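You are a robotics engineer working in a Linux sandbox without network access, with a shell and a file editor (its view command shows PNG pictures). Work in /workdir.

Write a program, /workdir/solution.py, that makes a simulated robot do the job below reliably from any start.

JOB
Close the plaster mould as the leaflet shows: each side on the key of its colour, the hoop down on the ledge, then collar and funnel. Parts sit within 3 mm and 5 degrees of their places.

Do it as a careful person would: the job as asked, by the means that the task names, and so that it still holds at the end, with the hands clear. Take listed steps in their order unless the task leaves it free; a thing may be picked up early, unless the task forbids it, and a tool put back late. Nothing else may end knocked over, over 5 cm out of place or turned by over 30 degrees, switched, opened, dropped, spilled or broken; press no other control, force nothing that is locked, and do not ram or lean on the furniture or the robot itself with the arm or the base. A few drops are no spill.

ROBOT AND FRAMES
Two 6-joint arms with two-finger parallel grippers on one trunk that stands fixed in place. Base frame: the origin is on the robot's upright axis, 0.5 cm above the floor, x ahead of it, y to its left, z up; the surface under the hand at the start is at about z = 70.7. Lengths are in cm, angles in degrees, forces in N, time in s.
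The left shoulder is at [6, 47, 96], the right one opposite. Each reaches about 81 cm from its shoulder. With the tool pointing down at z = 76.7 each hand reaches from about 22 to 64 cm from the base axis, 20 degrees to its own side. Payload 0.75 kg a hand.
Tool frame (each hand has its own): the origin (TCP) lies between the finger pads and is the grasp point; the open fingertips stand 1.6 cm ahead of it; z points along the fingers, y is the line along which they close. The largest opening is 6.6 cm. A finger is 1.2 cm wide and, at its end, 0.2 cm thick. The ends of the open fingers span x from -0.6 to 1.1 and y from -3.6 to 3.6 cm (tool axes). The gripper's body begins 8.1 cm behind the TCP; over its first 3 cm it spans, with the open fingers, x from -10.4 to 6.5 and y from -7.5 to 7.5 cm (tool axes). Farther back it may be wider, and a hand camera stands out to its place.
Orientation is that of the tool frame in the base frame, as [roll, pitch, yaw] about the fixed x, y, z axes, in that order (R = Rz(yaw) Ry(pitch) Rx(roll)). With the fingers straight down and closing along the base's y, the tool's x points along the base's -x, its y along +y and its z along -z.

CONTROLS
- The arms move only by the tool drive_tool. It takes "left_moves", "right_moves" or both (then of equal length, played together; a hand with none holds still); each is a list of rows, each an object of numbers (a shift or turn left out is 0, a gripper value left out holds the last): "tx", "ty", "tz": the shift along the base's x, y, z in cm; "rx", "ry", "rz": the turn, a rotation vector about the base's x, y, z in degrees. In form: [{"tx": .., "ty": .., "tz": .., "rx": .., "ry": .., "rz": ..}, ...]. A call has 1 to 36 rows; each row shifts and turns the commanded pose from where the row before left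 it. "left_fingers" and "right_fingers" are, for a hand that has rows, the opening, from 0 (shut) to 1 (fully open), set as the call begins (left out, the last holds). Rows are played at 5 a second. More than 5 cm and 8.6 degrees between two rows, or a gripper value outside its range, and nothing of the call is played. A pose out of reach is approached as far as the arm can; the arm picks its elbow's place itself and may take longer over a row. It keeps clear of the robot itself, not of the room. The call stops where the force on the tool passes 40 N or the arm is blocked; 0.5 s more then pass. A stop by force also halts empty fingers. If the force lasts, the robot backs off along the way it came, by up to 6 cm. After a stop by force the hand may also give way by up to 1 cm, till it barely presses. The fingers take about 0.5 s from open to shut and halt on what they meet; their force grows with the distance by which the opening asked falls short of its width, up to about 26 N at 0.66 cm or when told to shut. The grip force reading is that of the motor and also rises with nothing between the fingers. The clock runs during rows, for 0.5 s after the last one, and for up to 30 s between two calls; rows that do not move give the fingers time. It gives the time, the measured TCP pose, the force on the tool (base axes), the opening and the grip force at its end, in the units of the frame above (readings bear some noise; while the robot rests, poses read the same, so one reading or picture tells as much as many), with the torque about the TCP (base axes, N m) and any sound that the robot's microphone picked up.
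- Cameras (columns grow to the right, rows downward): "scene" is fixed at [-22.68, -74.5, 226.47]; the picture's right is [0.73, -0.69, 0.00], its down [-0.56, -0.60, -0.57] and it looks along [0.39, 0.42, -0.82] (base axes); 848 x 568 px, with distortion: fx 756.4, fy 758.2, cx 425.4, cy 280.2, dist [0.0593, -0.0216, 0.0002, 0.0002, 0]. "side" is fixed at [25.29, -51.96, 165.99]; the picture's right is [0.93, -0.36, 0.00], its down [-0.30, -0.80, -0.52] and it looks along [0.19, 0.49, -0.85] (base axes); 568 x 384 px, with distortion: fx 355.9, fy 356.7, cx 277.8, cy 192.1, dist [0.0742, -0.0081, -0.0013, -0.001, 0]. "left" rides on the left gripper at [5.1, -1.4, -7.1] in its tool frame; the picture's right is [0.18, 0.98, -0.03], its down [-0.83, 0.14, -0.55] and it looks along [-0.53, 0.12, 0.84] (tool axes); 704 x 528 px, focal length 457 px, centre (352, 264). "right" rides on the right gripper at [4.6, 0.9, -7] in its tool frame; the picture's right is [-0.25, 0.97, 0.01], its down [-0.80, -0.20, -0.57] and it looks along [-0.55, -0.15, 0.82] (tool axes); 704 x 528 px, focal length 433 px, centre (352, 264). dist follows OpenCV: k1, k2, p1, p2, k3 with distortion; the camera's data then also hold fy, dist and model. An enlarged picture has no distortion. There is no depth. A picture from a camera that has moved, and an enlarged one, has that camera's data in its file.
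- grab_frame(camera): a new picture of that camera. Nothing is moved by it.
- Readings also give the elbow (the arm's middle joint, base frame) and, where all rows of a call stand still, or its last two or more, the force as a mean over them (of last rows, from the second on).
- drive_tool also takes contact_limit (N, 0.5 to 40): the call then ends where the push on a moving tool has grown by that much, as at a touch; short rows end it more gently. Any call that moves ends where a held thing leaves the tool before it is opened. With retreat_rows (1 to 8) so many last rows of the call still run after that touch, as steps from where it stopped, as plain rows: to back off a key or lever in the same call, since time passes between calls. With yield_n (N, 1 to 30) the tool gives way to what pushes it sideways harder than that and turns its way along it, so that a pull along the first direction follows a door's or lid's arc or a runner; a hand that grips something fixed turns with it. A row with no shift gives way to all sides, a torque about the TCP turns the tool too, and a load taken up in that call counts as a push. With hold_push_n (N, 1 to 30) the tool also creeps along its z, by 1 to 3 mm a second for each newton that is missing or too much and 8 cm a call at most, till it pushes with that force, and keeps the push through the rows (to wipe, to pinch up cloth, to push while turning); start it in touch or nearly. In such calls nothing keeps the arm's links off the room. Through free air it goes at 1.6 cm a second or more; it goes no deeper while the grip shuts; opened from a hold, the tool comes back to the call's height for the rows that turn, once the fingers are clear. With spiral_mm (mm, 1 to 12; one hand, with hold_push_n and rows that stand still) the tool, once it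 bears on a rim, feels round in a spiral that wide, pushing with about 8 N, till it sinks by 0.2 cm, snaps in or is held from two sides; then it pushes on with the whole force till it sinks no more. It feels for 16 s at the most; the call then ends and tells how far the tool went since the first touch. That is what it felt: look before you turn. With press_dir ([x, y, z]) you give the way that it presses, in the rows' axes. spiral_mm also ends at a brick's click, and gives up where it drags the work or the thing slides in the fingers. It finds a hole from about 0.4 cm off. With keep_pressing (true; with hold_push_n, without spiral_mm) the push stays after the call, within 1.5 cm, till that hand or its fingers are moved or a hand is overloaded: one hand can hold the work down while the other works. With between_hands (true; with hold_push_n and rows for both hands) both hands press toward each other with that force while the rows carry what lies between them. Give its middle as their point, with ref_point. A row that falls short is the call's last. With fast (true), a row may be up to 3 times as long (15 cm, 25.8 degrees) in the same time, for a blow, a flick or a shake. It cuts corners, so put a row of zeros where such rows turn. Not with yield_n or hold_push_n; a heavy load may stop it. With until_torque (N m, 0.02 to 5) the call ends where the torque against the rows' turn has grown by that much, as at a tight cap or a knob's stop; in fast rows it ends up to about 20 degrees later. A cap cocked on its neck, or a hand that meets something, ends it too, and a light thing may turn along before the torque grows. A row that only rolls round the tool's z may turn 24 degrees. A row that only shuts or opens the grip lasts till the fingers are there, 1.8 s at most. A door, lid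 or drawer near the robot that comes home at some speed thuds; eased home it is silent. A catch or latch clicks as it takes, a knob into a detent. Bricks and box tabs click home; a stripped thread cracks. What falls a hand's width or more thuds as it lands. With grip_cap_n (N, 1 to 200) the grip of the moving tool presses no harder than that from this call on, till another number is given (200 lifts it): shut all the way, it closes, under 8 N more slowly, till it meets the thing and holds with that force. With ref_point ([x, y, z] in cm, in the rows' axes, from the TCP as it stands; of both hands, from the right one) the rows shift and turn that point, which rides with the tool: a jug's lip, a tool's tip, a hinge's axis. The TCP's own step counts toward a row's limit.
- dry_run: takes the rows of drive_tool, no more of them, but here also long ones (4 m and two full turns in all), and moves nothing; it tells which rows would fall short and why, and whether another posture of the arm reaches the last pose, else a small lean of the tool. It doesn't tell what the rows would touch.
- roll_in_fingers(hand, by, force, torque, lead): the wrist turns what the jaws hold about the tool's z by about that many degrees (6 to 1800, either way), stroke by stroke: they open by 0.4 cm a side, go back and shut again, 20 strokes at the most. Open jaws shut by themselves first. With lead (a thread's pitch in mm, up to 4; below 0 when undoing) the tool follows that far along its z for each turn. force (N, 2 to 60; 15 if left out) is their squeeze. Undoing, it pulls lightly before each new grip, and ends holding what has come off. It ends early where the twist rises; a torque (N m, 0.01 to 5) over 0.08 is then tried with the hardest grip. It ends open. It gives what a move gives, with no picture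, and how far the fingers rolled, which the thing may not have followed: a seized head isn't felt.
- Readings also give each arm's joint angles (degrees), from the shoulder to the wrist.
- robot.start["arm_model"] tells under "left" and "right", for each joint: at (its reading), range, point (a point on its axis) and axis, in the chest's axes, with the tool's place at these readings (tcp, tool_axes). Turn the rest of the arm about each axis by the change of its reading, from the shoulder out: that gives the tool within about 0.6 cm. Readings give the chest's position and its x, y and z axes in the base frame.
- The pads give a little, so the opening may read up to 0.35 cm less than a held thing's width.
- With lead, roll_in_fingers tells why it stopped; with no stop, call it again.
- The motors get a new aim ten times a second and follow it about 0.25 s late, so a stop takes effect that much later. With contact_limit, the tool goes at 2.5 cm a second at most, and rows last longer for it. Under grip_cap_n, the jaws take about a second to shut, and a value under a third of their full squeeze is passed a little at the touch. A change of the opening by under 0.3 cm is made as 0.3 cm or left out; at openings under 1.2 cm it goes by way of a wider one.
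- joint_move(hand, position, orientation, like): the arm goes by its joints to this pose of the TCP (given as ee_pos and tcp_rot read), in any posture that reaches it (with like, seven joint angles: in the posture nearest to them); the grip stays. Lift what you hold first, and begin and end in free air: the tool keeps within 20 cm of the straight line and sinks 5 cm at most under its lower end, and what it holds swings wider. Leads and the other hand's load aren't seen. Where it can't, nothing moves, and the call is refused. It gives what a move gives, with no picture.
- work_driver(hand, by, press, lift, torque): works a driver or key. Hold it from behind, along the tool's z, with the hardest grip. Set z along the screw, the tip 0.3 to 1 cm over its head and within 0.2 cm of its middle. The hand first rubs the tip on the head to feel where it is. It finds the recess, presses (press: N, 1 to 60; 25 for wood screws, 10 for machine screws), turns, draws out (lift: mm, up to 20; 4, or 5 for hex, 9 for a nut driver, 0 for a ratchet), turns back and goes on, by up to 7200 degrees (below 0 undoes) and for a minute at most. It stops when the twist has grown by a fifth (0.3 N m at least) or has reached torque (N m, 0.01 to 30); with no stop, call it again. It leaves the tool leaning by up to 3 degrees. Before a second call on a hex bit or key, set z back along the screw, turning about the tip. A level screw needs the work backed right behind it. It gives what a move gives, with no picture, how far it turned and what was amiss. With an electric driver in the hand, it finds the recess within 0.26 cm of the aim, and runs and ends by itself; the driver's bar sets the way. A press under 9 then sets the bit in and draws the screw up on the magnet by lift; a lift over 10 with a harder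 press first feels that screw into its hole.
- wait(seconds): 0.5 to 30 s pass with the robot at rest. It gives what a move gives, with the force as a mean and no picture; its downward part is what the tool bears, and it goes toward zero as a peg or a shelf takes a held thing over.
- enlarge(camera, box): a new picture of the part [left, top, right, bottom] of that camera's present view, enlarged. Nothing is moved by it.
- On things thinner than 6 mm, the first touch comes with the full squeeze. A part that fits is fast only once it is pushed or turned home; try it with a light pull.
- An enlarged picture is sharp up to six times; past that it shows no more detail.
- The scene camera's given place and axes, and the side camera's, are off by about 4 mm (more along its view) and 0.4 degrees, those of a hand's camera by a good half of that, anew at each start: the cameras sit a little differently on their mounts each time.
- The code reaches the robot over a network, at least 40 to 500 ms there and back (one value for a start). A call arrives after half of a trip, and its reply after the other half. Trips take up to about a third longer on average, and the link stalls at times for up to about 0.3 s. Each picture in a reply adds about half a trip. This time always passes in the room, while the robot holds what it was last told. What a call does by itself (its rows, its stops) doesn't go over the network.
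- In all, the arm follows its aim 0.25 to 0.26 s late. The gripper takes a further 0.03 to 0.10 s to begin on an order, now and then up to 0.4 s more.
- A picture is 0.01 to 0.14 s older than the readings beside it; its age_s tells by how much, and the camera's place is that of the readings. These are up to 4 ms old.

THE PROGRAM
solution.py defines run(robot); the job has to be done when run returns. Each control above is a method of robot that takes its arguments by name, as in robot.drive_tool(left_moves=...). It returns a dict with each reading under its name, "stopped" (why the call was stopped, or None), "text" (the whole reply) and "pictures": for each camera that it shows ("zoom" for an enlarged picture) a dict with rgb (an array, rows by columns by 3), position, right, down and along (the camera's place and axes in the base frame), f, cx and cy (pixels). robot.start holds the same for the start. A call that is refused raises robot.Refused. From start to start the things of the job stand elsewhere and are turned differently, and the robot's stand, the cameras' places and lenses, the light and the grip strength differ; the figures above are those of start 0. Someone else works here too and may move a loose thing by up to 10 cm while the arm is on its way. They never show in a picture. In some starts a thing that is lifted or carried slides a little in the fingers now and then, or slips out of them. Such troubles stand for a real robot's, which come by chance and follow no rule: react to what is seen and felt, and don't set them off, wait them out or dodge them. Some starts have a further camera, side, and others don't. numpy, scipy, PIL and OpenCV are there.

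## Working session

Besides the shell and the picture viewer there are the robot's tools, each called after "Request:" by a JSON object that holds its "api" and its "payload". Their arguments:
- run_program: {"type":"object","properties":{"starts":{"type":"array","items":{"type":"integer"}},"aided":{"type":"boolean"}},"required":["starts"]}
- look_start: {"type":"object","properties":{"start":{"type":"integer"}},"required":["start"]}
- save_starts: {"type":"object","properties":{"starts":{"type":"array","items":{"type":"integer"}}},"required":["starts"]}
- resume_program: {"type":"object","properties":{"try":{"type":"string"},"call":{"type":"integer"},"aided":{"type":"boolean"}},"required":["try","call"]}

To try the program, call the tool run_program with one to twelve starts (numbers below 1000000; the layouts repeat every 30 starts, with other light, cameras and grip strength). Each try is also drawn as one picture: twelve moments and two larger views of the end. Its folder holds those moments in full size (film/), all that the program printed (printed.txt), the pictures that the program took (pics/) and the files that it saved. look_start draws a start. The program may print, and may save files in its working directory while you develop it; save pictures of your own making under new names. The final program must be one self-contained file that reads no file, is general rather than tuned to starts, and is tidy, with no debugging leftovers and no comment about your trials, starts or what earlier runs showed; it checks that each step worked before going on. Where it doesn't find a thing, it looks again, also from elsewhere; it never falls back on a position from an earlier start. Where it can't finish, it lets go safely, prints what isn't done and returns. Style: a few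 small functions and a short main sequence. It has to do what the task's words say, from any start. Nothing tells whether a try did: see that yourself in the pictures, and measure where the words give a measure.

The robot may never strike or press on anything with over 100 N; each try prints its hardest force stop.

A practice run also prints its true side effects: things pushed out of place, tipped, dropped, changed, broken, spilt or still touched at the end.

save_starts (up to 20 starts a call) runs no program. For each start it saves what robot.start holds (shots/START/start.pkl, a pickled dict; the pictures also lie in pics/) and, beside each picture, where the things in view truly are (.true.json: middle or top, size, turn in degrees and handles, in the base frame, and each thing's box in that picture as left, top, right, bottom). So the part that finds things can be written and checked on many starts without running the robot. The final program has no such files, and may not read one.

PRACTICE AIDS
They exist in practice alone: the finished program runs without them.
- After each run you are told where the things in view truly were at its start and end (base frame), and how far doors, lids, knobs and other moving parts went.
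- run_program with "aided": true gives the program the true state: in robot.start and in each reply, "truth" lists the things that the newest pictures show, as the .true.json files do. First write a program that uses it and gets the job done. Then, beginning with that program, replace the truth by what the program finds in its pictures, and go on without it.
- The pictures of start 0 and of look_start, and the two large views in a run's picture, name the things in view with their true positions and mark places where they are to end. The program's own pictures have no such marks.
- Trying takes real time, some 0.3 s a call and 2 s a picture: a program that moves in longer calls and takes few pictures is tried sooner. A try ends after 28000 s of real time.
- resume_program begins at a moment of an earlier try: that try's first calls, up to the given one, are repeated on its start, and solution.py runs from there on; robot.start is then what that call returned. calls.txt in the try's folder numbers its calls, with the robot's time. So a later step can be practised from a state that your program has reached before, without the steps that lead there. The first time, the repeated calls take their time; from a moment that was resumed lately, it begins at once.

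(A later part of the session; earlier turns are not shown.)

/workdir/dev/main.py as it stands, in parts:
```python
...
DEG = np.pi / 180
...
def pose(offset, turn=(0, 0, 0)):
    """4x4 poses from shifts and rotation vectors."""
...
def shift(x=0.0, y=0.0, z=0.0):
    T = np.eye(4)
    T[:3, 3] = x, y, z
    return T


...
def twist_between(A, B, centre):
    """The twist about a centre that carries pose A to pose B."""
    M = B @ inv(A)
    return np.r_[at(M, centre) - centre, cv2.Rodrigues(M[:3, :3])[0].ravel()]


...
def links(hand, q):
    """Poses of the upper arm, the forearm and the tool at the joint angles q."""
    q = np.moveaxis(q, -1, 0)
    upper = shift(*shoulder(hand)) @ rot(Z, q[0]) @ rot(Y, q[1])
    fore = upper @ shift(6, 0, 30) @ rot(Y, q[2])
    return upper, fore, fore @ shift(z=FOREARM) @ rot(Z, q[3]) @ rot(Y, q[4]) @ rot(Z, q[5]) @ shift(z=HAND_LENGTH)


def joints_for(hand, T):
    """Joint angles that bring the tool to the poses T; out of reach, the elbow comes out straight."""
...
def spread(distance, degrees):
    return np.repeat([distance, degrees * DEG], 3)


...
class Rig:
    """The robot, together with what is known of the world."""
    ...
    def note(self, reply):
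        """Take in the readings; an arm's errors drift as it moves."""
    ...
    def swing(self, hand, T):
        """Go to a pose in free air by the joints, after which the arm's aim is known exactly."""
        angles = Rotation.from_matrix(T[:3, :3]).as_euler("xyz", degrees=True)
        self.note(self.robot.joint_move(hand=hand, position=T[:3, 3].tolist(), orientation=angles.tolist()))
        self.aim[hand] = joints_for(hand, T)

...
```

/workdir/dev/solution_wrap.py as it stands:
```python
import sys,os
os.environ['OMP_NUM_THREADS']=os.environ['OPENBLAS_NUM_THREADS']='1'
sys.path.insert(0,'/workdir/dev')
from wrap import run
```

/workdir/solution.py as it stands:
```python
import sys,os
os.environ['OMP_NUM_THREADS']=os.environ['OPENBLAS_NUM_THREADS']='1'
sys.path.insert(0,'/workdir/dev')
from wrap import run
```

```bash
cd /workdir && cat runs/012_start24/log.txt | cut -c1-170; ls runs/012_start24
```

```text
[12 12s] recheck missing ['red', 'blue', 'green', 'black', 'hoop', 'collar', 'funnel']
[12 12s] survey  red:0.13/1/-0 blue:0.12/0/-0 gree:0.08/0/0 blac:0.07/0/-1 hoop:0.06/0/0 coll:0.07/1/0 funn:0.15/0/0 foot:0.55/0/0
[12 12s] PLAN red right seat 0.9 L20 C0 b-1 z5.9 w2.23 cam-
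[18 38s]  look red siscri 0.83/2.9 chg (-0.01 0.01 -0.00|0.2 0.4 -0.2)  red:0.14/0/-0
[23 48s]  grip 2.07 32.9
[27 50s]  look red siscri 0.77/2.0 chg (-0.06 0.11 -0.03|-0.2 -0.1 -2.7)  red:0.10/0/-0
[27 50s] PLAN red right seat 0.0 L20 C0 b-2 z5.9 w2.24 cam-
[31 58s]  look red lesiri 0.81/2.2 chg (0.03 -0.01 0.00|0.1 -0.0 -0.2) seat (2.37 -0.16 2.12|-0.3 -0.1 -0.5)  red:0.03/0/-0
[35 62s]  look red lesiri 0.81/2.2 chg (-0.00 -0.00 -0.07|-0.0 -0.0 0.0) seat (0.13 -0.11 1.21|-0.0 -0.1 0.2)  red:0.07/0/0
[39 66s]  look red lesiri 0.80/2.1 chg (-0.03 0.04 0.12|0.0 0.1 -0.1) seat (0.12 -0.01 0.09|-0.1 0.1 -0.0)  red:0.03/0/0
[44 72s]  look red lesiri 0.82/2.7 chg (0.00 0.02 -0.01|0.0 0.1 -0.1) seat (0.11 0.00 0.10|-0.1 0.1 -0.1)  red:0.03/0/0
[44 72s] PLAN blue left seat 2.3 L30 C0 b-22 z6.7 w2.19 cam-
[50 84s]  look blue rile 0.79/1.5 chg (0.01 -0.02 -0.01|-0.1 0.0 -0.1)  blue:0.09/0/-0
[54 92s]  grip 2.04 32.5
[57 94s]  look blue rile 0.73/1.1 chg (0.02 0.05 0.01|-0.2 0.6 -2.1)  blue:0.08/-0/-0
[57 94s] PLAN blue left seat 0.0 L30 C0 b-21 z6.7 w2.24 cam-
[61 100s]  look blue riscle 0.63/2.0 chg (0.09 0.04 -0.10|-0.1 -0.1 0.5) seat (2.41 0.25 2.73|0.2 -0.3 0.8)  blue:0.05/0/0
[67 106s]  look blue riscle 0.62/1.8 chg (0.00 -0.03 -0.01|-0.1 -0.0 0.0) seat (0.22 0.08 1.30|0.3 0.0 -0.1)  blue:0.05/0/0
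[73 113s]  look blue riscle 0.64/1.8 chg (-0.01 0.00 0.00|0.0 -0.0 -0.0) seat (0.22 -0.02 1.32|-0.0 -0.3 -0.0)  blue:0.04/0/0
[77 117s]  look blue riscle 0.59/1.5 chg (-0.00 0.01 0.02|0.0 -0.0 0.0) seat (-0.09 -0.08 0.11|-0.2 -0.1 -0.5)  blue:0.04/0/-0
[82 123s]  look blue riscle 0.66/1.8 chg (0.02 -0.02 -0.01|0.2 0.3 0.0) seat (-0.07 -0.08 0.11|0.0 0.1 -0.4)  blue:0.06/0/-0
[82 123s] PLAN green left seat 1.5 L20 C0 b21 z5.9 w2.24 cam-
[87 129s]  look green lerisc 0.81/2.3 chg (-0.00 -0.00 -0.00|0.0 -0.0 -0.1)  gree:0.07/0/0
[91 138s]  grip 2.07 33.2
[95 140s]  look green lescri 0.73/1.8 chg (-0.05 0.04 0.02|0.1 -0.0 -0.5)  gree:0.05/-0/0
[95 140s] PLAN green left seat 0.3 L20 C0 b22 z5.8 w2.27 cam-
[99 146s]  look green riscle 0.76/2.0 chg (-0.02 0.00 -0.02|-0.1 0.1 -0.1) seat (1.83 0.02 2.83|-0.5 0.7 -0.0)  gree:0.09/-0/0
[105 153s]  look green riscle 0.71/2.2 chg (-0.01 -0.03 -0.00|0.1 0.0 0.2) seat (0.01 -0.04 1.24|0.1 -0.0 0.4)  gree:0.09/0/-0
[109 157s]  look green riscle 0.66/2.1 chg (-0.02 0.01 0.02|-0.2 0.4 -0.4) seat (0.11 0.04 0.12|0.0 0.3 -0.2)  gree:0.08/0/-0
[114 164s]  look green riscle 0.71/2.4 chg (-0.02 -0.01 -0.01|0.0 -0.3 -0.0) seat (0.10 0.02 0.10|-0.0 -0.0 -0.3)  gree:0.08/0/-0
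[114 164s] PLAN black right seat 1.5 L20 C0 b30 z5.9 w2.24 cam-
[121 175s]  look black sirisc 0.79/2.4 chg (-0.01 0.01 -0.01|-0.0 0.0 0.0)  blac:0.07/0/-0
[124 182s]  grip 2.06 32.8
[128 184s]  look black lescri 0.60/1.7 chg (-0.01 -0.01 -0.04|0.1 -0.1 -0.1)  blac:0.08/-0/-1
[128 184s] PLAN black right seat 0.3 L20 C0 b31 z5.9 w2.24 cam-
[132 190s]  look black sileri 0.78/1.9 chg (0.01 0.04 0.07|-0.1 0.0 -0.1) seat (2.16 -0.23 2.78|-0.6 0.5 0.2)  blac:0.10/-0/-0
[138 197s]  look black sileri 0.77/1.7 chg (0.01 -0.03 -0.03|0.1 -0.0 -0.0) seat (-0.22 -0.01 1.61|0.3 0.6 0.2)  blac:0.04/-0/-1
[144 204s]  look black lesiri 0.76/1.7 chg (0.00 0.02 0.00|-0.0 -0.0 -0.2) seat (-0.07 0.08 1.58|-0.1 0.1 -0.4)  blac:0.11/0/-0
[150 210s]  look black sileri 0.77/1.7 chg (-0.02 0.00 0.02|-0.0 -0.1 0.0) seat (-0.24 -0.03 1.53|-0.1 0.6 -0.1)  blac:0.08/-0/0
[156 217s]  look black sileri 0.78/1.8 chg (0.01 -0.00 -0.01|0.1 0.1 -0.0) seat (0.22 0.12 0.96|0.4 -0.3 0.0)  blac:0.08/-0/0
[160 221s]  look black lesiri 0.75/1.7 chg (-0.02 -0.00 0.02|-0.1 0.1 0.0) seat (0.01 -0.06 0.12|-0.2 -0.1 0.0)  blac:0.05/0/0
[165 227s]  look black scleri 0.65/2.1 chg (-0.01 -0.01 -0.01|0.1 0.0 0.0) seat (0.01 -0.06 0.10|-0.1 -0.0 0.1)  blac:0.04/0/0
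[165 227s] PLAN hoop left seat 0.0 L30 C0 b-180 z0.6 w1.29 cam-
[172 238s]  look hoop scsile 0.63/2.5 chg (0.01 0.00 0.01|0.0 0.0 -0.1)  hoop:0.06/0/0
[177 248s]  grip 1.22 33.3
[181 250s]  look hoop scsile 0.48/2.1 chg (0.00 0.00 0.04|-0.0 0.1 -0.5)  hoop:0.09/0/-0
[181 250s] PLAN hoop left seat 0.0 L30 C0 b180 z0.5 w1.42 cam-
[185 257s]  look hoop scrile 0.47/2.0 chg (0.08 -0.01 -0.06|-0.3 -0.2 0.0) seat (-0.19 -0.64 5.59|-1.2 0.6 -0.3)  hoop:0.07/0/0
[191 264s]  look hoop scrile 0.46/2.0 chg (-0.01 0.02 0.02|-0.1 -0.0 -0.1) seat (0.07 -0.06 5.25|-0.3 0.1 -0.1)  hoop:0.11/0/0
[195 270s]  look hoop lescri 0.46/1.2 chg (0.02 -0.01 -0.01|-0.2 -0.1 0.1) seat (0.03 0.18 0.16|0.0 -0.3 0.3)  hoop:0.12/0/-0
[200 277s]  look hoop scrile 0.52/1.5 chg (0.00 0.01 -0.03|-0.3 0.3 0.0) seat (0.02 0.18 0.13|-0.2 -0.0 0.3)  hoop:0.09/0/-0
[200 277s] PLAN collar right seat 0.9 L20 C0 b-108 z1.1 w3.00 cam-
[207 289s]  look collar rilesi 0.80/2.3 chg (-0.00 0.01 -0.00|-0.0 0.0 -0.0)  coll:0.08/0/0
[211 298s]  grip 2.86 32.6
[215 300s]  look collar lesiri 0.75/1.6 chg (-0.01 0.07 -0.04|0.0 0.1 -0.3)  coll:0.05/0/0
[215 300s] PLAN collar right seat 0.4 L20 C0 b-106 z1.1 w3.06 cam-
[219 306s]  look collar scleri 0.72/1.6 chg (-0.04 -0.07 0.06|-0.0 0.1 -0.7) seat (-0.30 -0.59 1.73|-0.6 -0.1 -0.0)  coll:0.06/1/0
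[225 313s]  look collar scleri 0.70/1.7 chg (0.02 0.02 -0.00|-0.0 -0.0 -0.5) seat (0.14 0.11 1.04|-0.1 -0.0 -0.0)  coll:0.07/0/0
[231 320s]  look collar scleri 0.70/1.6 chg (-0.01 -0.01 -0.01|-0.1 0.0 -0.1) seat (0.08 0.02 1.30|0.1 -0.3 -0.0)  coll:0.12/0/0
[235 324s]  look collar scleri 0.71/1.6 chg (-0.01 -0.02 0.04|0.0 0.1 0.0) seat (-0.32 -0.04 0.75|-0.1 0.9 0.0)  coll:0.06/-0/0
[240 331s]  look collar scleri 0.77/2.6 chg (0.11 0.03 -0.16|-0.4 4.1 0.6) seat (-0.19 0.00 0.58|-0.4 5.1 -0.0)  coll:0.11/0/0
[240 331s] PLAN hoop right seat 0.0 L30 C0 b0 z0.6 w1.29 cam+
[244 340s]  look hoop rile 0.80/1.0 chg (-0.01 0.00 0.01|0.0 0.0 0.1) seat (0.04 0.19 0.15|0.0 -0.1 0.4)  hoop:0.10/0/1
[250 352s]  grip 1.22 33.0
[254 353s]  look hoop rilesc 0.63/1.1 chg (-0.03 -0.02 -0.03|-0.2 0.2 -0.6) seat (-0.05 0.13 3.17|-0.3 0.1 -0.1)  hoop:0.12/0/0
[254 353s] PLAN hoop right seat 0.0 L30 C0 b-0 z0.5 w1.42 cam+
[258 357s]  look hoop lerisc 0.64/1.6 chg (0.01 -0.04 -0.00|0.1 -0.1 0.1) seat (-0.06 0.06 6.36|0.5 0.0 0.1)  hoop:0.13/-0/0
[262 361s]  look hoop lerisc 0.65/1.5 chg (-0.01 0.02 0.01|0.1 0.0 0.0) seat (-0.09 0.07 5.16|0.4 -0.2 0.1)  hoop:0.12/-0/0
[266 367s]  look hoop lerisc 0.71/0.9 chg (-0.01 0.01 0.02|0.1 -0.0 -0.0) seat (0.05 0.09 0.23|0.0 0.2 -0.0)  hoop:0.09/0/0
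[271 373s]  look hoop lerisc 0.77/1.0 chg (-0.02 0.04 -0.08|-0.1 -0.3 0.0) seat (0.04 0.13 0.13|-0.0 -0.0 -0.0)  hoop:0.09/0/0
[271 373s] PLAN collar right seat 0.8 L20 C0 b-108 z1.1 w3.00 cam-
[276 383s]  look collar lesiri 0.86/2.8 chg (0.01 0.00 -0.01|0.1 -0.0 0.1) seat (-0.19 0.01 0.56|-0.3 5.0 -0.0)  coll:0.10/0/0
[280 391s]  grip 2.83 33.1
[284 394s]  look collar lesiri 0.78/1.8 chg (-0.06 0.01 -0.00|0.2 0.1 1.5) seat (-0.15 0.02 2.73|-0.3 4.5 -0.0)  coll:0.16/-0/0
[284 394s] PLAN collar right seat 0.2 L20 C0 b-110 z1.2 w3.03 cam-
[288 397s]  look collar scleri 0.73/1.6 chg (0.01 -0.01 -0.02|-0.1 -0.0 -0.3) seat (0.10 -0.10 2.27|-0.1 -0.2 0.0)  coll:0.10/0/0
[294 404s]  look collar scleri 0.73/1.6 chg (-0.01 -0.01 0.01|0.0 0.0 -0.1) seat (0.00 -0.06 1.31|0.1 0.2 0.0)  coll:0.15/0/0
[298 409s]  look collar scleri 0.62/1.7 chg (-0.01 0.03 0.02|-0.1 0.0 -0.2) seat (0.08 0.00 0.11|-0.2 -0.0 -0.0)  coll:0.13/0/0
[303 415s]  look collar scleri 0.74/2.6 chg (0.00 -0.00 -0.01|0.1 -0.0 0.3) seat (0.08 -0.00 0.09|-0.1 -0.0 -0.0)  coll:0.12/0/0
[303 415s] PLAN funnel right seat 0.5 L20 C0 b3 z4.4 w0.39 cam-
[307 423s]  look funnel risi 0.63/1.7 chg (-0.02 0.14 0.13|2.5 0.6 3.7)  funn:0.21/3/0
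[310 430s]  grip 0.24 33.3
[313 432s]  look funnel siri 0.72/1.1 chg (-0.00 -0.07 -0.08|-2.6 0.2 1.3)  funn:0.09/-0/0
[313 432s] PLAN funnel right seat 0.0 L23 C0 b2 z4.6 w0.44 cam-
[317 438s]  look funnel scleri 0.59/1.7 chg (0.03 -0.01 -0.02|-0.1 0.2 0.7) seat (-0.16 -0.44 1.90|-1.5 -0.2 -0.0)  funn:0.06/0/0
[323 446s]  look funnel scleri 0.62/1.6 chg (-0.01 -0.01 -0.03|-0.1 -0.1 0.4) seat (0.06 0.05 1.86|0.0 0.0 -0.0)  funn:0.10/0/0
[327 450s]  look funnel sileri 0.67/1.4 chg (0.01 0.02 0.01|0.0 -0.0 -0.6) seat (0.03 -0.07 0.09|0.3 0.1 0.0)  funn:0.05/0/0
[332 457s]  look funnel sileri 0.71/2.2 chg (-0.03 0.00 -0.01|-0.4 -0.0 -0.4) seat (-0.01 -0.06 0.08|-0.2 0.0 0.0)  funn:0.10/0/0
[337 464s]  look funnel scrile 0.75/2.6 chg (-0.01 0.00 0.01|0.0 0.1 -0.0) seat (-0.02 -0.06 0.09|-0.2 0.1 0.0)  funn:0.11/0/0
[337 464s] END red(0.17 0.03 0.11|0.2 0.2 -1.0) blue(-0.02 -0.11 0.09|-0.1 -0.0 0.0) green(-0.04 -0.06 0.14|-0.1 -0.1 0.1) black(0.01 -0.02 0.12|-0.1 -0.1 -1.7) hoop(0.04
calls.txt
dbg
film
film.png
log.txt
moves.pkl
moves.txt
pics
printed.txt
solution.py
```

View /workdir/start0/pics/000_side.png

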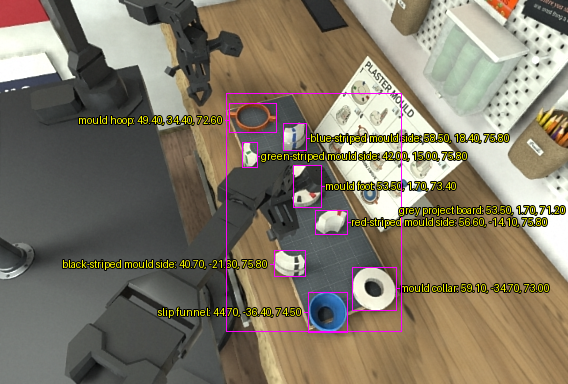

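```bash
cd /workdir && cat dev/t_lag.py; cat runs/013_start24/solution.py; sed -n 40,75p runs/012_start24/moves.txt | cut -c1-200; sed -n 132,142p runs/012_start24/calls.txt | cut -c1-400
```

```text
import sys,pickle,glob; sys.path.insert(0,'dev')
from dbg import *
L=np.array(pickle.load(open(sorted(glob.glob('runs/*/lag.pkl'))[-1],'rb')))
w,a0,r0,a1,r1,r2=L.transpose(1,0,2)
print('creep rms',np.sqrt(((r2-r1)**2).mean(0))/DEG,'along',((r2-r1)*np.sign(a1-a0)).mean(0)/DEG)
for k in range(3):
    print(k,'joint miss',np.sqrt(((w-r2)[k::3]**2).mean(0))/DEG,'tcp',np.sqrt(((links('right',w)[2]-links('right',r2)[2])[k::3,:3,3]**2).mean(0)))
if len(sys.argv)>1:
  for i in range(3,24): print('want',(w-r0)[i]/DEG,'dq',((r2-r0)[i]/DEG).round(1),'lag',(a1-r2)[i]/DEG)
import sys,os,pickle
sys.path.insert(0,'/workdir/dev')
from dbg import *
def run(robot):
    rig=Rig(robot); h='right'; rng=np.random.default_rng(0); out=[]
    for q0 in (np.array([42,46,52,10,50,0.])*DEG,np.array([30,20,95,-20,60,90.])*DEG):
        q0[1]-=8*DEG
        T0=links(h,q0)[2]; rig.swing(h,T0)
        for i in range(12):
            T=nudge(rng.normal(size=6)*spread(1,1.5),T0[:3,3])@T0
            for k in range(3):
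                a0,r0=rig.aim[h],rig.world.postures[h].q
                rig.glide(h,T); r1=rig.world.postures[h].q; rig.note(robot.wait(seconds=1)); r2=rig.world.postures[h].q
                out.append((joints_for(h,T),a0,r0,rig.aim[h],r1,r2))
    pickle.dump(out,open('lag.pkl','wb'))
122 r [36. 41. 73.  1. 45.  4.] miss [ 0.   -0.13 -0.26  0.02  0.31 -0.07] [0.05 0.05 0.25] (1.2, False) {} [-7.3, -4.7, 1.1]
123 r [36. 45. 71.  1. 43.  4.] miss [ 0.03 -0.18  0.21 -0.07 -0.11  0.07] [-0.04 -0.01  0.07] (1.2, False) {} [-6.6, -4.5, 1.3]
125 r [36. 43. 69.  1. 47.  4.] miss [ 0.03 -0.36  0.09  0.39 -0.25 -0.18] [0.01 0.17 0.35] (1.2, False) {} [-0.6, -0.6, -5.2]
129 r [ 51.  46.  59. -18.  68.  76.] miss [-0.1   0.46 -0.45 -0.38  0.58  0.11] [ 0.14 -0.2  -0.2 ] (2.5,) {} [1.4, 0.8, 0.2]
133 r [ 51.  53.  49. -17.  71.  75.] miss [ 0.08 -0.16 -0.51  0.27 -0.28 -0.43] [0.09 0.39 0.43] (1.2, False) {} [-8.5, -8.7, -2.0]
134 r [ 51.  53.  49. -17.  71.  75.] miss [ 0.06 -0.2   0.81 -0.07 -0.35 -0.08] [-0.15 -0.11 -0.22] (1.2, False) {} [0.3, 0.3, -3.7]
135 r [ 51.  53.  49. -17.  71.  75.] miss [-0.03 -0.03  0.61  0.25  0.07  0.12] [-0.21 -0.2  -0.33] (1.2, False) {} [8.5, 11.1, -2.1]
139 r [ 51.  53.  49. -17.  71.  75.] miss [-0.03  0.38 -0.54  0.04  0.53  0.05] [ 0.01 -0.05 -0.11] (1.2, False) {} [8.0, 11.8, -3.9]
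140 r [ 51.  53.  49. -17.  71.  75.] miss [ 0.04 -0.24 -0.27  0.11 -0.04 -0.01] [0.05 0.19 0.39] (1.2, False) {} [-7.9, -9.4, -1.8]
141 r [ 51.  53.  49. -17.  71.  75.] miss [ 0.07 -0.25  0.98 -0.07 -0.63  0.06] [-0.16 -0.07 -0.26] (1.2, False) {} [2.5, 3.2, -3.8]
145 r [ 51.  53.  49. -17.  71.  75.] miss [ 0.06  0.15  0.18  0.13 -0.27  0.36] [-0.1   0.06 -0.25] (1.2, False) {} [6.3, 6.8, -3.7]
146 r [ 51.  53.  49. -17.  71.  75.] miss [-0.19 -0.33 -0.27  0.25 -0.18 -0.48] [0.23 0.1  0.48] (1.2, False) {} [-3.6, -3.4, -0.1]
147 r [ 51.  53.  49. -17.  71.  75.] miss [-0.01 -0.04  0.39  0.09  0.31 -0.26] [-0.18 -0.21 -0.19] (1.2, False) {} [6.8, 9.1, -4.1]
151 r [ 51.  53.  49. -17.  71.  75.] miss [ 0.02  0.14  0.06 -0.28 -0.36  0.07] [ 0.09  0.03 -0.14] (1.2, False) {} [2.4, 4.1, -3.7]
152 r [ 51.  53.  49. -17.  71.  75.] miss [ 0.04  0.05 -0.27  0.24  0.27  0.1 ] [-0.07  0.08  0.07] (1.2, False) {} [-0.4, -2.3, 0.1]
153 r [ 51.  53.  49. -17.  71.  75.] miss [ 0.01 -0.24 -0.2   0.27  0.05 -0.01] [-0.    0.15  0.33] (1.2, False) {} [-5.0, -5.7, -0.4]
157 r [ 51.  54.  50. -17.  70.  75.] miss [-0.01  0.02  0.4  -0.22 -0.57  0.29] [ 0.05 -0.02 -0.2 ] (0.5, True) {} [-7.5, -9.0, 1.6]
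162 r [ 52.  50.  49. -17.  74.  75.] miss [ 0.08  0.35 -0.46 -0.07 -0.19 -0.02] [ 0.08  0.2  -0.09] (1.2, False) {} [0.2, -0.4, -3.8]
166 r [ 35. -24. 129.  16.  44. -26.] miss [-0.09  1.37  0.9   0.1  -0.08 -0.32] [-0.13 -0.14 -1.39] (4,) {} [2.7, 3.8, 2.0]
168 l [  8.  37.  89. -35.  58. 110.] miss [-0.32  0.76 -0.31 -0.42  0.48  0.11] [-0.11 -0.44 -0.41] (4,) {} [-5.2, -0.4, 1.2]
173 l [  7.  41.  89. -37.  55. 112.] miss [-0.1  -0.39 -0.05  0.27  0.41 -0.46] [-0.02 -0.07  0.33] (1.2, False) {} [-5.5, -1.0, 1.5]
174 l [  7.  41.  89. -37.  55. 112.] miss [ 0.3   0.11  0.16 -0.05 -0.19  0.51] [-0.05  0.26 -0.16] (1.2, False) {} [-1.1, 1.0, -4.4]
175 l [  7.  41.  89. -37.  55. 112.] miss [ 0.03  0.12 -0.21  0.19  0.02  0.13] [ 0.06  0.08 -0.04] (1.2, False) {} [0.9, -0.2, 1.4]
176 l [  5.  45.  88. -39.  52. 113.] miss [-0.2  -0.11  0.17 -0.05 -0.22  0.24] [-0.02 -0.15  0.01] (1.2, False) {} [-5.8, -0.6, 3.4]
178 l [  5.  41.  89. -37.  55. 110.] miss [ 0.19 -0.16  0.34  0.02  0.13  0.05] [-0.19  0.13  0.  ] (1.2, False) {} [5.2, 0.4, -4.0]
182 l [-34.  40.  70. -30.  55.  71.] miss [ 0.17 -0.02 -1.02 -0.33 -0.16  0.06] [ 0.56 -0.24  0.67] (2.5,) {} [-5.9, 4.4, 0.9]
186 l [-34.  41.  71. -30.  54.  72.] miss [-0.33  0.03  0.32  0.57  0.12 -0.71] [-0.35 -0.02 -0.31] (1.2, False) {} [-5.9, 3.5, -0.1]
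187 l [-34.  41.  71. -30.  54.  72.] miss [ 0.31 -0.07  0.2   0.01  0.27 -0.1 ] [ 0.05  0.31 -0.07] (1.2, False) {} [-1.4, 1.4, 0.8]
188 l [-34.  41.  71. -30.  54.  72.] miss [ 0.12 -0.11  0.25 -0.16 -0.3   0.35] [0.08 0.08 0.  ] (1.2, False) {} [3.1, -1.6, -1.3]
192 l [-34.  46.  73. -33.  48.  76.] miss [-0.08  0.14  0.2  -0.04 -0.04  0.13] [-0.17  0.01 -0.24] (0.5, True) {} [-1.7, 1.6, 3.2]
197 l [-31.  40.  76. -32.  51.  76.] miss [ 0.19 -0.02  0.41 -0.    0.01  0.14] [-0.06  0.26 -0.21] (1.2, False) {} [7.9, -5.2, -3.0]
201 l [-35. -24. 129. -13.  44.  25.] miss [ 0.79  1.34 -0.2  -0.37  0.23  1.29] [ 0.36  0.17 -0.65] (4,) {} [4.2, -1.9, 0.4]
203 r [ 18.  30.  97.  26.  43. -70.] miss [ 0.04  0.35 -1.11 -0.11  0.33  0.14] [0.47 0.2  0.23] (4,) {} [-6.0, -2.1, 1.6]
208 r [ 19.  35.  96.  28.  39. -72.] miss [ 0.05 -0.07 -0.78  0.24  0.22 -0.03] [0.43 0.26 0.44] (1.2, False) {} [-6.1, -2.4, 1.5]
209 r [ 19.  35.  96.  28.  39. -72.] miss [ 0.08 -0.03  0.45 -0.31 -0.5   0.44] [-0.13 -0.1  -0.19] (1.2, False) {} [-0.8, 0.3, -2.4]
210 r [ 20.  39.  95.  29.  36. -73.] miss [ 0.14 -0.04 -0.    0.12 -0.08  0.08] [-0.01  0.14  0.05] (1.2, False) {} [-5.8, -2.1, 2.6]
132 191.2 s enlarge
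133 194.0 s drive_tool
134 195.7 s drive_tool
135 197.1 s drive_tool
136 197.4 s enlarge
137 197.8 s enlarge
138 198.1 s enlarge
139 200.5 s drive_tool
140 202.0 s drive_tool
141 203.8 s drive_tool
142 204.1 s enlarge
```

```bash
cd /workdir && export OMP_NUM_THREADS=1 OPENBLAS_NUM_THREADS=1 && cat > /tmp/a.py <<'E'
import sys,pickle,glob; sys.path.insert(0,'dev')
from dbg import *
L=np.array(pickle.load(open(sorted(glob.glob('runs/*/lag.pkl'))[-1],'rb')))
w,a0,r0,a1,r1,r2=L.transpose(1,0,2)
for j in (0,2,3,4):
    print('joint',j)
    print(' da ',((a1-a0)[:24,j]/DEG).round(2))
    print(' dq ',((r2-r0)[:24,j]/DEG).round(2))
    print(' lag',((a1-r2)[:24,j]/DEG).round(2))
print((r2[:6]/DEG))
E
python /tmp/a.py; python - <<'E'
import pickle
d=pickle.load(open('/workdir/shots/0/start.pkl','rb'))
print({k:v for k,v in d.items() if k not in('pictures','arm_model','text')})
E
```

```text
joint 0
 da  [-0.51 -0.01  0.64  0.38 -0.16 -0.16  1.99  0.07  0.05 -2.31 -0.13 -0.02 -0.35 -0.12  0.45  0.52  0.    0.   -1.    0.61 -0.06 -1.27 -0.2  -0.08]
 dq  [-0.4 -0.1  0.3  0.4  0.   0.   1.6  0.   0.1 -1.8 -0.1 -0.1 -0.2 -0.2  0.   0.5  0.   0.  -0.8  0.3  0.  -0.8 -0.1  0. ]
 lag [-0.31 -0.22  0.12  0.1  -0.06 -0.22  0.18  0.25  0.2  -0.31 -0.34 -0.26 -0.41 -0.33  0.12  0.14  0.14  0.15 -0.05  0.26  0.19 -0.27 -0.37 -0.45]
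joint 2
 da  [ -1.09   1.23  -0.86  -9.19  -1.24   1.56  19.91   0.06   0.04 -12.84   1.66  -1.32  -2.08  -0.32  -0.03   9.13   0.39   0.     0.54   0.3   -0.54 -20.96  -1.48   1.18]
 dq  [ -1.6   0.6   0.2  -8.   -2.3   0.4  19.9   0.    0.  -11.9   1.2  -0.9  -1.7  -0.3  -0.3   8.3   0.4   0.    0.2   0.4   0.1 -19.1  -2.3   0. ]
 lag [-0.51  0.12 -0.94 -2.13 -1.07  0.09  0.1   0.17  0.21 -0.73 -0.27 -0.69 -1.07 -1.09 -0.82  0.   -0.   -0.    0.33  0.24 -0.4  -2.27 -1.45 -0.27]
joint 3
 da  [ 0.42 -0.45  0.39 -2.99 -0.21  0.44  0.02 -0.42 -0.17  4.98 -0.7   0.46 -2.85  0.01  0.01  3.13 -0.25 -0.4   2.48 -0.61  0.53 -0.9  -0.19  0.52]
 dq  [ 0.8 -0.4  0.  -2.4 -0.4 -0.1  0.4 -0.1 -0.3  4.8 -0.6  0.2 -2.6  0.  -0.4  3.3  0.3 -0.3  2.1 -0.5  0.  -0.2 -0.3  0.2]
 lag [ 0.12  0.07  0.46 -0.13  0.06  0.6   0.22 -0.11  0.02  0.2   0.1   0.36  0.11  0.12  0.53  0.36 -0.19 -0.28  0.1  -0.02  0.51 -0.19 -0.07  0.24]
joint 4
 da  [ -0.35  -0.03   0.49   3.73   0.81  -0.68 -10.11  -0.13   0.39   3.48  -0.33   0.4    3.4    0.17  -0.18  -4.03  -0.04   0.2   -2.12  -0.4    0.33  14.98   0.73  -0.75]
 dq  [ -0.5  -0.2   0.4   2.9   1.6  -0.5 -10.   -0.3   0.4   3.7  -0.8   0.8   3.1   0.3  -0.1  -4.   -0.2   0.4  -1.7  -0.7  -0.1  14.3   1.2  -0.5]
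 lag [-0.43 -0.27 -0.18  0.65 -0.14 -0.32 -0.43 -0.26 -0.27 -0.48 -0.01 -0.42 -0.12 -0.25 -0.33 -0.37 -0.2  -0.4  -0.82 -0.52 -0.09  0.59  0.12 -0.13]
[[41.8 38.4 51.4 10.3 50.1 -0.9]
 [41.7 37.4 52.   9.9 49.9 -1.1]
 [42.  37.4 52.2  9.9 50.3 -0.8]
 [42.4 43.3 44.2  7.5 53.2  1.1]
 [42.4 44.  41.9  7.1 54.8  1.1]
 [42.4 43.6 42.3  7.  54.3  1.4]]
{'stopped': None, 'time': 0.0, 'left_ee_pos': [31.08, 16.93, 104.41], 'left_tcp_rot': [179.0, -0.8, 179.8], 'left_ft_force': [-0.7, 0.1, -0.6], 'left_torque': [0.02, 0.0, -0.02], 'left_finger_gap': 6.6, 'left_gripper_force': 0.1, 'left_joint angles': [50.1, 7.1, 0.0, 84.2, 0.0, 90.0, 49.9], 'left_elbow': [12.2, 39.58, 124.99], 'right_ee_pos': [36.81, -19.67, 98.95], 'right_tcp_rot': [-179.1, -0.9, -179.9], 'right_ft_force': [0.0, -0.6, -0.7], 'right_torque': [0.0, 0.01, -0.04], 'right_finger_gap': 6.6, 'right_gripper_force': 0.1, 'right_joint angles': [41.6, 12.1, 0.0, 87.9, 0.0, 81.4, 41.4], 'right_elbow': [15.0, -38.99, 124.1], 'chest position': [0.01, -0.01, 96.0], 'chest axes': [[1.0, -0.0004, 0.0], [0.0004, 1.0, 0.0], [0.0, 0.0, 1.0]]}
```

```bash
cd /workdir && cat > solution.py <<'E'
import sys,os,pickle
sys.path.insert(0,'/workdir/dev')
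from dbg import *
def run(robot):
    rig=Rig(robot); h='right'; F=open('log.txt','w')
    q0=np.array([42,38,52,10,50,0.])*DEG
    T=links(h,q0)[2]
    def show(tag,r):
        rig.note(r); q=rig.world.postures[h].q
        M=pose(r[h+'_ee_pos'],Rotation.from_euler('xyz',r[h+'_tcp_rot'],degrees=True).as_rotvec())
        print(tag,'%.1f'%r['time'],(q/DEG).round(1),'lag',((joints_for(h,T)-q)/DEG).round(2),'ee-cmd',(M-T)[:3,3],'fk-ee',twist_between(M,links(h,q)[2],M[:3,3])/spread(1,1),file=F)
    def jm(tag):
        show(tag,robot.joint_move(hand=h,position=T[:3,3].tolist(),orientation=Rotation.from_matrix(T[:3,:3]).as_euler('xyz',degrees=True).tolist()))
    jm('jm')
    for i in range(5): show('zero',robot.drive_tool(right_moves=[{}]*2))
    for k,ax in (('tz',(0,0,-1)),('ty',(0,1,0))):
        for i in range(8):
            T=shift(*(0.1*np.array(ax)))@T
            show(k,robot.drive_tool(right_moves=[{k:0.1*sum(ax)},{}]))
    for i in range(3): jm('jm0')
    for k,ax in (('jz',(0,0,-1)),('jy',(0,-1,0))):
        for i in range(7):
            T=shift(*(0.1*np.array(ax)))@T; jm(k)
    T=shift(2,2,0)@T; show('far',robot.drive_tool(right_moves=[{'tx':1,'ty':1}]*2))
    for i in range(4): show('zero',robot.drive_tool(right_moves=[{}]*2))
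    for i in range(3): T=shift(.001,0,0)@T; show('tiny',robot.drive_tool(right_moves=[{'tx':.001}]))
    jm('jm0')
E
```

```text
(no output)
```

Request:
{"api": "run_program", "payload": {"starts": [24]}}

```text
start 24: the program ran to its end; ended at 52 s after 48 calls; force stops 0; side effects: none; picture: runs/014_start24/film.png
truly, at the start (base frame, cm): red-striped mould side middle [43.4, -19.5, 77.1], turned -160.0 degrees; blue-striped mould side middle [39.3, 3.1, 77.1], turned 160.0 degrees; green-striped mould side middle [49.7, 16.9, 77.1], turned -159.0 degrees; black-striped mould side middle [52.4, -12.3, 77.1], turned -84.0 degrees; mould hoop middle [55.8, 33.6, 73.9], turned 8.0 degrees; mould collar middle [54.5, -25.8, 74.3], turned -29.0 degrees; slip funnel middle [40.0, -35.6, 75.8], turned -144.0 degrees; mould foot middle [49.5, 0.1, 74.7], turned -91.0 degrees; grey project board middle [49.5, 0.1, 72.5], turned -91.0 degrees; middle desk unit top drawer middle [39.6, 0.7, 61.1], slid to 4.74 (shut 0.0, open 31.3)
truly, at the end (base frame, cm): red-striped mould side middle [43.4, -19.5, 77.1], turned -160.0 degrees; blue-striped mould side middle [39.3, 3.1, 77.1], turned 160.0 degrees; green-striped mould side middle [49.7, 16.9, 77.1], turned -159.0 degrees; black-striped mould side middle [52.4, -12.3, 77.1], turned -84.0 degrees; mould hoop middle [55.8, 33.6, 73.9], turned 8.0 degrees; mould collar middle [54.5, -25.8, 74.3], turned -29.0 degrees; slip funnel middle [40.0, -35.6, 75.8], turned -144.0 degrees; mould foot middle [49.5, 0.1, 74.7], turned -91.0 degrees; grey project board middle [49.5, 0.1, 72.5], turned -91.0 degrees; leaflet middle [75.0, -3.9, 85.3], turned -83.0 degrees; middle desk unit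 top drawer middle [39.6, 0.7, 61.1], slid to 4.74 (shut 0.0, open 31.3); twine roll middle [98.3, -1.6, 96.4], turned -91.0 degrees; twine roll middle [98.4, 4.8, 96.4], turned -91.0 degrees; big clear tub middle [98.4, 4.8, 101.6], turned -91.0 degrees; twine roll middle [98.3, -1.6, 103.5], turned -91.0 degrees; twine roll middle [98.4, 4.8, 103.5], turned -91.0 degrees
truly, parts that move: middle desk unit top drawer slides from 0 (shut) to 313 (open) mm: 47.4 at the start, 47.4 to 47.4 on the way, 47.4 at the end
```

```bash
cd /workdir && cat runs/014*/log.txt; cp dev/solution_wrap.py solution.py
```

```text
jm 1.8 [42.2 38.7 53.   9.4 50.7  0.8] lag [-0.2  -0.69 -1.02  0.6  -0.69 -0.8 ] ee-cmd [-0.41 -0.2  -1.69] fk-ee [ 0.03 -0.02 -0.03 -0.   -0.03 -0.03]
zero 3.0 [42.2 38.8 52.8  9.4 50.7  0.8] lag [-0.2  -0.79 -0.82  0.6  -0.69 -0.8 ] ee-cmd [-0.4  -0.18 -1.64] fk-ee [ 0.06  0.   -0.05 -0.05  0.07 -0.03]
zero 4.1 [42.2 38.8 52.8  9.4 50.7  0.8] lag [-0.2  -0.79 -0.82  0.6  -0.69 -0.8 ] ee-cmd [-0.4  -0.18 -1.64] fk-ee [ 0.06  0.   -0.05 -0.05  0.07 -0.03]
zero 5.2 [42.2 38.8 52.8  9.4 50.7  0.8] lag [-0.2  -0.79 -0.82  0.6  -0.69 -0.8 ] ee-cmd [-0.4  -0.18 -1.64] fk-ee [ 0.06  0.   -0.05 -0.05  0.07 -0.03]
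zero 6.4 [42.2 38.8 52.8  9.4 50.7  0.8] lag [-0.2  -0.79 -0.82  0.6  -0.69 -0.8 ] ee-cmd [-0.4  -0.17 -1.64] fk-ee [ 0.06 -0.01 -0.05 -0.05  0.07 -0.03]
zero 7.5 [42.2 38.8 52.8  9.4 50.7  0.8] lag [-0.2  -0.79 -0.82  0.6  -0.69 -0.8 ] ee-cmd [-0.4  -0.17 -1.64] fk-ee [ 0.06 -0.01 -0.05 -0.05  0.07 -0.03]
tz 8.6 [42.2 38.8 52.8  9.4 50.7  0.8] lag [-0.2  -0.79 -0.63  0.63 -0.88 -0.84] ee-cmd [-0.4  -0.17 -1.54] fk-ee [ 0.06 -0.01 -0.05 -0.05  0.07 -0.03]
tz 9.8 [42.2 39.  52.5  9.4 50.6  0.8] lag [-0.2  -0.99 -0.14  0.65 -0.96 -0.88] ee-cmd [-0.31 -0.1  -1.44] fk-ee [ 0.07  0.   -0.04  0.03  0.    0.05]
tz 10.9 [42.2 39.  52.5  9.4 50.3  0.8] lag [-0.2  -0.99  0.04  0.68 -0.85 -0.93] ee-cmd [-0.23 -0.06 -1.27] fk-ee [ 0.06  0.01 -0.04 -0.   -0.01 -0.06]
tz 12.0 [42.2 39.  52.5  9.5 50.2  0.5] lag [-0.2  -0.98  0.23  0.61 -0.93 -0.67] ee-cmd [-0.22 -0.01 -1.2 ] fk-ee [ 0.05 -0.    0.01 -0.03 -0.09  0.06]
tz 13.2 [42.2 39.  52.5  9.5 50.1  0.5] lag [-0.2  -0.98  0.41  0.64 -1.02 -0.71] ee-cmd [-0.21  0.02 -1.09] fk-ee [ 0.07 -0.02  0.03 -0.02 -0.08  0.04]
tz 14.3 [42.2 39.  52.5  9.5 49.8  0.5] lag [-0.2  -0.97  0.6   0.67 -0.9  -0.76] ee-cmd [-0.14  0.04 -0.95] fk-ee [ 0.06  0.01  0.05  0.01 -0.05  0.09]
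tz 15.4 [42.2 39.1 52.5  9.5 49.8  0.5] lag [-0.2  -1.07  0.78  0.7  -1.09 -0.8 ] ee-cmd [-0.14  0.04 -0.88] fk-ee [ 0.07  0.01 -0.04 -0.   -0.06  0.09]
tz 16.6 [42.2 39.1 52.5  9.5 49.7  0.5] lag [-0.2  -1.06  0.96  0.73 -1.17 -0.85] ee-cmd [-0.11  0.07 -0.75] fk-ee [ 0.06 -0.   -0.04 -0.11 -0.01  0.01]
ty 17.7 [42.2 39.1 52.6  9.5 49.6  0.5] lag [-0.12 -0.87  0.52  0.64 -0.94 -0.71] ee-cmd [-0.09 -0.02 -0.76] fk-ee [ 0.04 -0.01 -0.09 -0.17  0.07 -0.  ]
ty 18.9 [42.2 39.3 52.6  9.5 49.6  0.5] lag [-0.04 -0.89  0.19  0.55 -0.81 -0.57] ee-cmd [-0.1  -0.12 -1.01] fk-ee [ 0.06 -0.01 -0.07 -0.07  0.02  0.06]
ty 20.0 [42.2 39.6 52.6  9.4 49.7  0.5] lag [ 0.04 -0.99 -0.15  0.56 -0.78 -0.43] ee-cmd [-0.12 -0.24 -1.39] fk-ee [ 0.09 -0.01 -0.06 -0.06  0.   -0.  ]
ty 21.1 [42.2 39.7 52.6  9.4 49.7  0.5] lag [ 0.12 -0.9  -0.49  0.47 -0.64 -0.29] ee-cmd [-0.08 -0.33 -1.58] fk-ee [ 0.05 -0.02  0.02 -0.07 -0.01 -0.  ]
ty 22.3 [42.2 39.9 52.4  9.3 49.8  0.5] lag [ 0.2  -0.91 -0.64  0.48 -0.61 -0.15] ee-cmd [-0.03 -0.42 -1.56] fk-ee [ 0.04 -0.02 -0.11 -0.14  0.04 -0.02]
ty 23.5 [42.3 40.  52.2  9.3 49.8  0.6] lag [ 0.18 -0.81 -0.79  0.39 -0.47 -0.12] ee-cmd [-0.06 -0.46 -1.59] fk-ee [ 0.04  0.04 -0.05  0.03  0.06  0.06]
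ty 24.6 [42.4 40.2 51.9  9.4 49.7  0.7] lag [ 0.16 -0.82 -0.84  0.2  -0.23 -0.08] ee-cmd [-0.07 -0.36 -1.58] fk-ee [ 0.04  0.03 -0.05  0.02 -0.02  0.08]
ty 25.8 [42.5 40.2 51.9  9.3 49.7  0.8] lag [ 0.13 -0.62 -1.2   0.21 -0.09 -0.05] ee-cmd [-0.12 -0.41 -1.62] fk-ee [ 0.03  0.04 -0.01 -0.02 -0.03  0.11]
jm0 26.7 [42.5 40.3 51.6  9.3 49.8  0.8] lag [ 0.13 -0.72 -0.9   0.21 -0.19 -0.05] ee-cmd [-0.07 -0.35 -1.55] fk-ee [ 0.02  0.03  0.01 -0.07 -0.07  0.06]
jm0 27.6 [42.5 40.3 51.6  9.3 49.8  0.8] lag [ 0.13 -0.72 -0.9   0.21 -0.19 -0.05] ee-cmd [-0.07 -0.35 -1.55] fk-ee [ 0.02  0.03  0.01 -0.07 -0.07  0.06]
jm0 28.6 [42.5 40.3 51.6  9.3 49.8  0.8] lag [ 0.13 -0.72 -0.9   0.21 -0.19 -0.05] ee-cmd [-0.07 -0.35 -1.55] fk-ee [ 0.02  0.03  0.01 -0.07 -0.07  0.06]
jz 29.5 [42.5 40.3 51.6  9.3 49.8  0.8] lag [ 0.13 -0.72 -0.71  0.24 -0.37 -0.09] ee-cmd [-0.06 -0.35 -1.44] fk-ee [ 0.01  0.03 -0.   -0.07 -0.07  0.06]
jz 30.5 [42.5 40.3 51.6  9.3 49.7  0.8] lag [ 0.13 -0.71 -0.53  0.27 -0.46 -0.13] ee-cmd [-0.03 -0.33 -1.32] fk-ee [ 0.01  0.02 -0.   -0.06 -0.06  0.05]
jz 31.4 [42.5 40.4 51.6  9.3 49.6  0.8] lag [ 0.13 -0.81 -0.34  0.3  -0.55 -0.17] ee-cmd [-0.02 -0.32 -1.29] fk-ee [ 0.02  0.03 -0.03 -0.06 -0.06  0.03]
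jz 32.3 [42.5 40.4 51.6  9.4 49.2  0.8] lag [ 0.13 -0.8  -0.16  0.22 -0.33 -0.21] ee-cmd [ 0.07 -0.24 -1.15] fk-ee [ 0.01  0.03  0.02 -0.01  0.01  0.1 ]
jz 33.3 [42.5 40.4 51.8  9.4 48.9  0.8] lag [ 0.13 -0.8  -0.18  0.25 -0.21 -0.25] ee-cmd [ 0.05 -0.25 -1.13] fk-ee [ 0.05  0.05  0.02  0.05 -0.06  0.05]
jz 34.2 [42.5 40.4 51.9  9.4 48.8  0.8] lag [ 0.13 -0.79 -0.1   0.28 -0.3  -0.29] ee-cmd [ 0.06 -0.25 -1.06] fk-ee [ 0.04  0.05 -0.   -0.    0.02  0.04]
jz 35.1 [42.5 40.4 52.1  9.4 48.6  0.8] lag [ 0.13 -0.78 -0.12  0.3  -0.28 -0.34] ee-cmd [ 0.1  -0.25 -1.05] fk-ee [ 0.    0.04 -0.02 -0.07 -0.02  0.04]
jy 36.1 [42.5 40.4 52.3  9.5 48.6  0.8] lag [ 0.06 -0.98  0.03  0.29 -0.42 -0.47] ee-cmd [ 0.04 -0.16 -1.17] fk-ee [ 0.    0.03 -0.04 -0.09 -0.02  0.08]
jy 37.0 [42.5 40.4 52.3  9.5 48.6  0.8] lag [-0.02 -1.17  0.37  0.39 -0.55 -0.61] ee-cmd [ 0.04 -0.06 -1.17] fk-ee [ 0.    0.03 -0.04 -0.09 -0.02  0.08]
jy 38.0 [42.5 40.4 52.7  9.6 48.4  0.7] lag [-0.1  -1.36  0.31  0.38 -0.49 -0.65] ee-cmd [-0.03  0.02 -1.5 ] fk-ee [ 0.02  0.02  0.04 -0.03 -0.1   0.02]
jy 38.9 [42.5 40.5 53.1  9.7 48.2  0.6] lag [-0.18 -1.65  0.25  0.37 -0.42 -0.69] ee-cmd [-0.1   0.08 -1.76] fk-ee [ 0.03  0.03 -0.07 -0.02  0.01  0.02]
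jy 39.9 [42.5 40.5 53.7  9.8 48.1  0.3] lag [-0.26 -1.84 -0.02  0.36 -0.45 -0.53] ee-cmd [-0.22  0.12 -2.18] fk-ee [ 0.02 -0.   -0.06 -0.11  0.01  0.09]
jy 40.8 [42.5 40.5 53.9  9.9 47.9  0.2] lag [-0.34 -2.02  0.11  0.35 -0.38 -0.57] ee-cmd [-0.23  0.19 -2.25] fk-ee [ 0.01  0.04 -0.09 -0.07  0.02  0.12]
jy 41.8 [42.4 40.5 54.3 10.  47.8  0.1] lag [-0.32 -2.21  0.04  0.34 -0.41 -0.61] ee-cmd [-0.24  0.2  -2.51] fk-ee [ 0.01 -0.   -0.1  -0.07  0.01 -0.02]
far 43.1 [42.4 48.3 38.4  9.2 55.   1. ] lag [-0.17 -0.65 -1.16 -0.04  0.    0.35] ee-cmd [-0.35 -0.03 -1.58] fk-ee [ 0.03  0.02 -0.06  0.03 -0.04  0.11]
zero 44.2 [42.4 48.4 38.2  9.2 55.1  1. ] lag [-0.17 -0.75 -0.96 -0.04 -0.1   0.35] ee-cmd [-0.33 -0.01 -1.62] fk-ee [ 0.02  0.02 -0.01  0.03 -0.05  0.12]
zero 45.4 [42.4 48.4 38.2  9.2 55.1  1. ] lag [-0.17 -0.75 -0.96 -0.04 -0.1   0.35] ee-cmd [-0.33 -0.01 -1.62] fk-ee [ 0.02  0.02 -0.01  0.03 -0.05  0.12]
zero 46.5 [42.4 48.4 38.2  9.2 55.1  1. ] lag [-0.17 -0.75 -0.96 -0.04 -0.1   0.35] ee-cmd [-0.33 -0.01 -1.62] fk-ee [ 0.02  0.02 -0.01  0.03 -0.05  0.12]
zero 47.6 [42.4 48.4 38.2  9.2 55.1  1. ] lag [-0.17 -0.75 -0.96 -0.04 -0.1   0.35] ee-cmd [-0.33 -0.01 -1.62] fk-ee [ 0.02  0.02 -0.01  0.03 -0.05  0.12]
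tiny 48.6 [42.4 48.4 38.2  9.2 55.1  1. ] lag [-0.17 -0.75 -0.96 -0.03 -0.1   0.35] ee-cmd [-0.33 -0.01 -1.62] fk-ee [ 0.02  0.02 -0.01  0.03 -0.05  0.12]
tiny 49.5 [42.4 48.4 38.2  9.2 55.1  1. ] lag [-0.17 -0.75 -0.97 -0.03 -0.09  0.35] ee-cmd [-0.33 -0.01 -1.61] fk-ee [ 0.02  0.02 -0.02  0.03 -0.05  0.12]
tiny 50.5 [42.4 48.4 38.2  9.2 55.1  1. ] lag [-0.17 -0.74 -0.97 -0.03 -0.09  0.35] ee-cmd [-0.33 -0.01 -1.61] fk-ee [ 0.02  0.02 -0.02  0.03 -0.05  0.12]
jm0 51.4 [42.4 48.4 38.2  9.2 55.1  1. ] lag [-0.17 -0.74 -0.97 -0.03 -0.09  0.35] ee-cmd [-0.33 -0.01 -1.61] fk-ee [ 0.02  0.02 -0.02  0.03 -0.05  0.12]
```

```bash
cd /workdir && cat > solution.py <<'E'
import sys,os,pickle
sys.path.insert(0,'/workdir/dev')
from dbg import *
def run(robot):
    rig=Rig(robot); h='right'; out={}
    for step in (0.15,0.8):
      for mode in ('jm','d1','d6'):
        q=np.array([20,30,95,-15,70,10.])*DEG; d=np.array([1,-1,-1,1,-1,1])*DEG
        rig.swing(h,links(h,q-3*d)[2]); rig.swing(h,links(h,q)[2]); L=[]
        for i in range(22):
            A=links(h,q)[2]; q=q+step*d; B=links(h,q)[2]
            if mode=='jm': rig.swing(h,B)
            else:
                n=int(mode[1]); row=dict(zip(("tx", "ty", "tz", "rx", "ry", "rz"), (twist_between(A, B, A[:3, 3]) / spread(1, 1)/n).tolist()))
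                rig.note(robot.drive_tool(right_moves=[row]*n))
            L.append((q-rig.world.postures[h].q)/DEG)
        out[step,mode]=np.array(L)
    pickle.dump(out,open('lag2.pkl','wb'))
E
```

```text
(no output)
```

Request:
{"api": "run_program", "payload": {"starts": [24]}}

```text
start 24: the program ran to its end; ended at 183 s after 144 calls; force stops 0; side effects: none; picture: runs/015_start24/film.png
truly, at the start (base frame, cm): red-striped mould side middle [43.4, -19.5, 77.1], turned -160.0 degrees; blue-striped mould side middle [39.3, 3.1, 77.1], turned 160.0 degrees; green-striped mould side middle [49.7, 16.9, 77.1], turned -159.0 degrees; black-striped mould side middle [52.4, -12.3, 77.1], turned -84.0 degrees; mould hoop middle [55.8, 33.6, 73.9], turned 8.0 degrees; mould collar middle [54.5, -25.8, 74.3], turned -29.0 degrees; slip funnel middle [40.0, -35.6, 75.8], turned -144.0 degrees; mould foot middle [49.5, 0.1, 74.7], turned -91.0 degrees; grey project board middle [49.5, 0.1, 72.5], turned -91.0 degrees; middle desk unit top drawer middle [39.6, 0.7, 61.1], slid to 4.74 (shut 0.0, open 31.3)
truly, at the end (base frame, cm): red-striped mould side middle [43.4, -19.5, 77.1], turned -160.0 degrees; blue-striped mould side middle [39.3, 3.1, 77.1], turned 160.0 degrees; green-striped mould side middle [49.7, 16.9, 77.1], turned -159.0 degrees; black-striped mould side middle [52.4, -12.3, 77.1], turned -84.0 degrees; mould hoop middle [55.8, 33.6, 73.9], turned 8.0 degrees; mould collar middle [54.5, -25.8, 74.3], turned -29.0 degrees; slip funnel middle [40.1, -35.8, 75.8], turned -148.0 degrees; mould foot middle [49.5, 0.1, 74.7], turned -91.0 degrees; grey project board middle [49.5, 0.1, 72.5], turned -91.0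 degrees; leaflet middle [75.0, -3.9, 85.3], turned -83.0 degrees; middle desk unit top drawer middle [39.6, 0.7, 61.1], slid to 4.74 (shut 0.0, open 31.3)
truly, parts that move: middle desk unit top drawer slides from 0 (shut) to 313 (open) mm: 47.4 at the start, 47.4 to 47.4 on the way, 47.4 at the end
```

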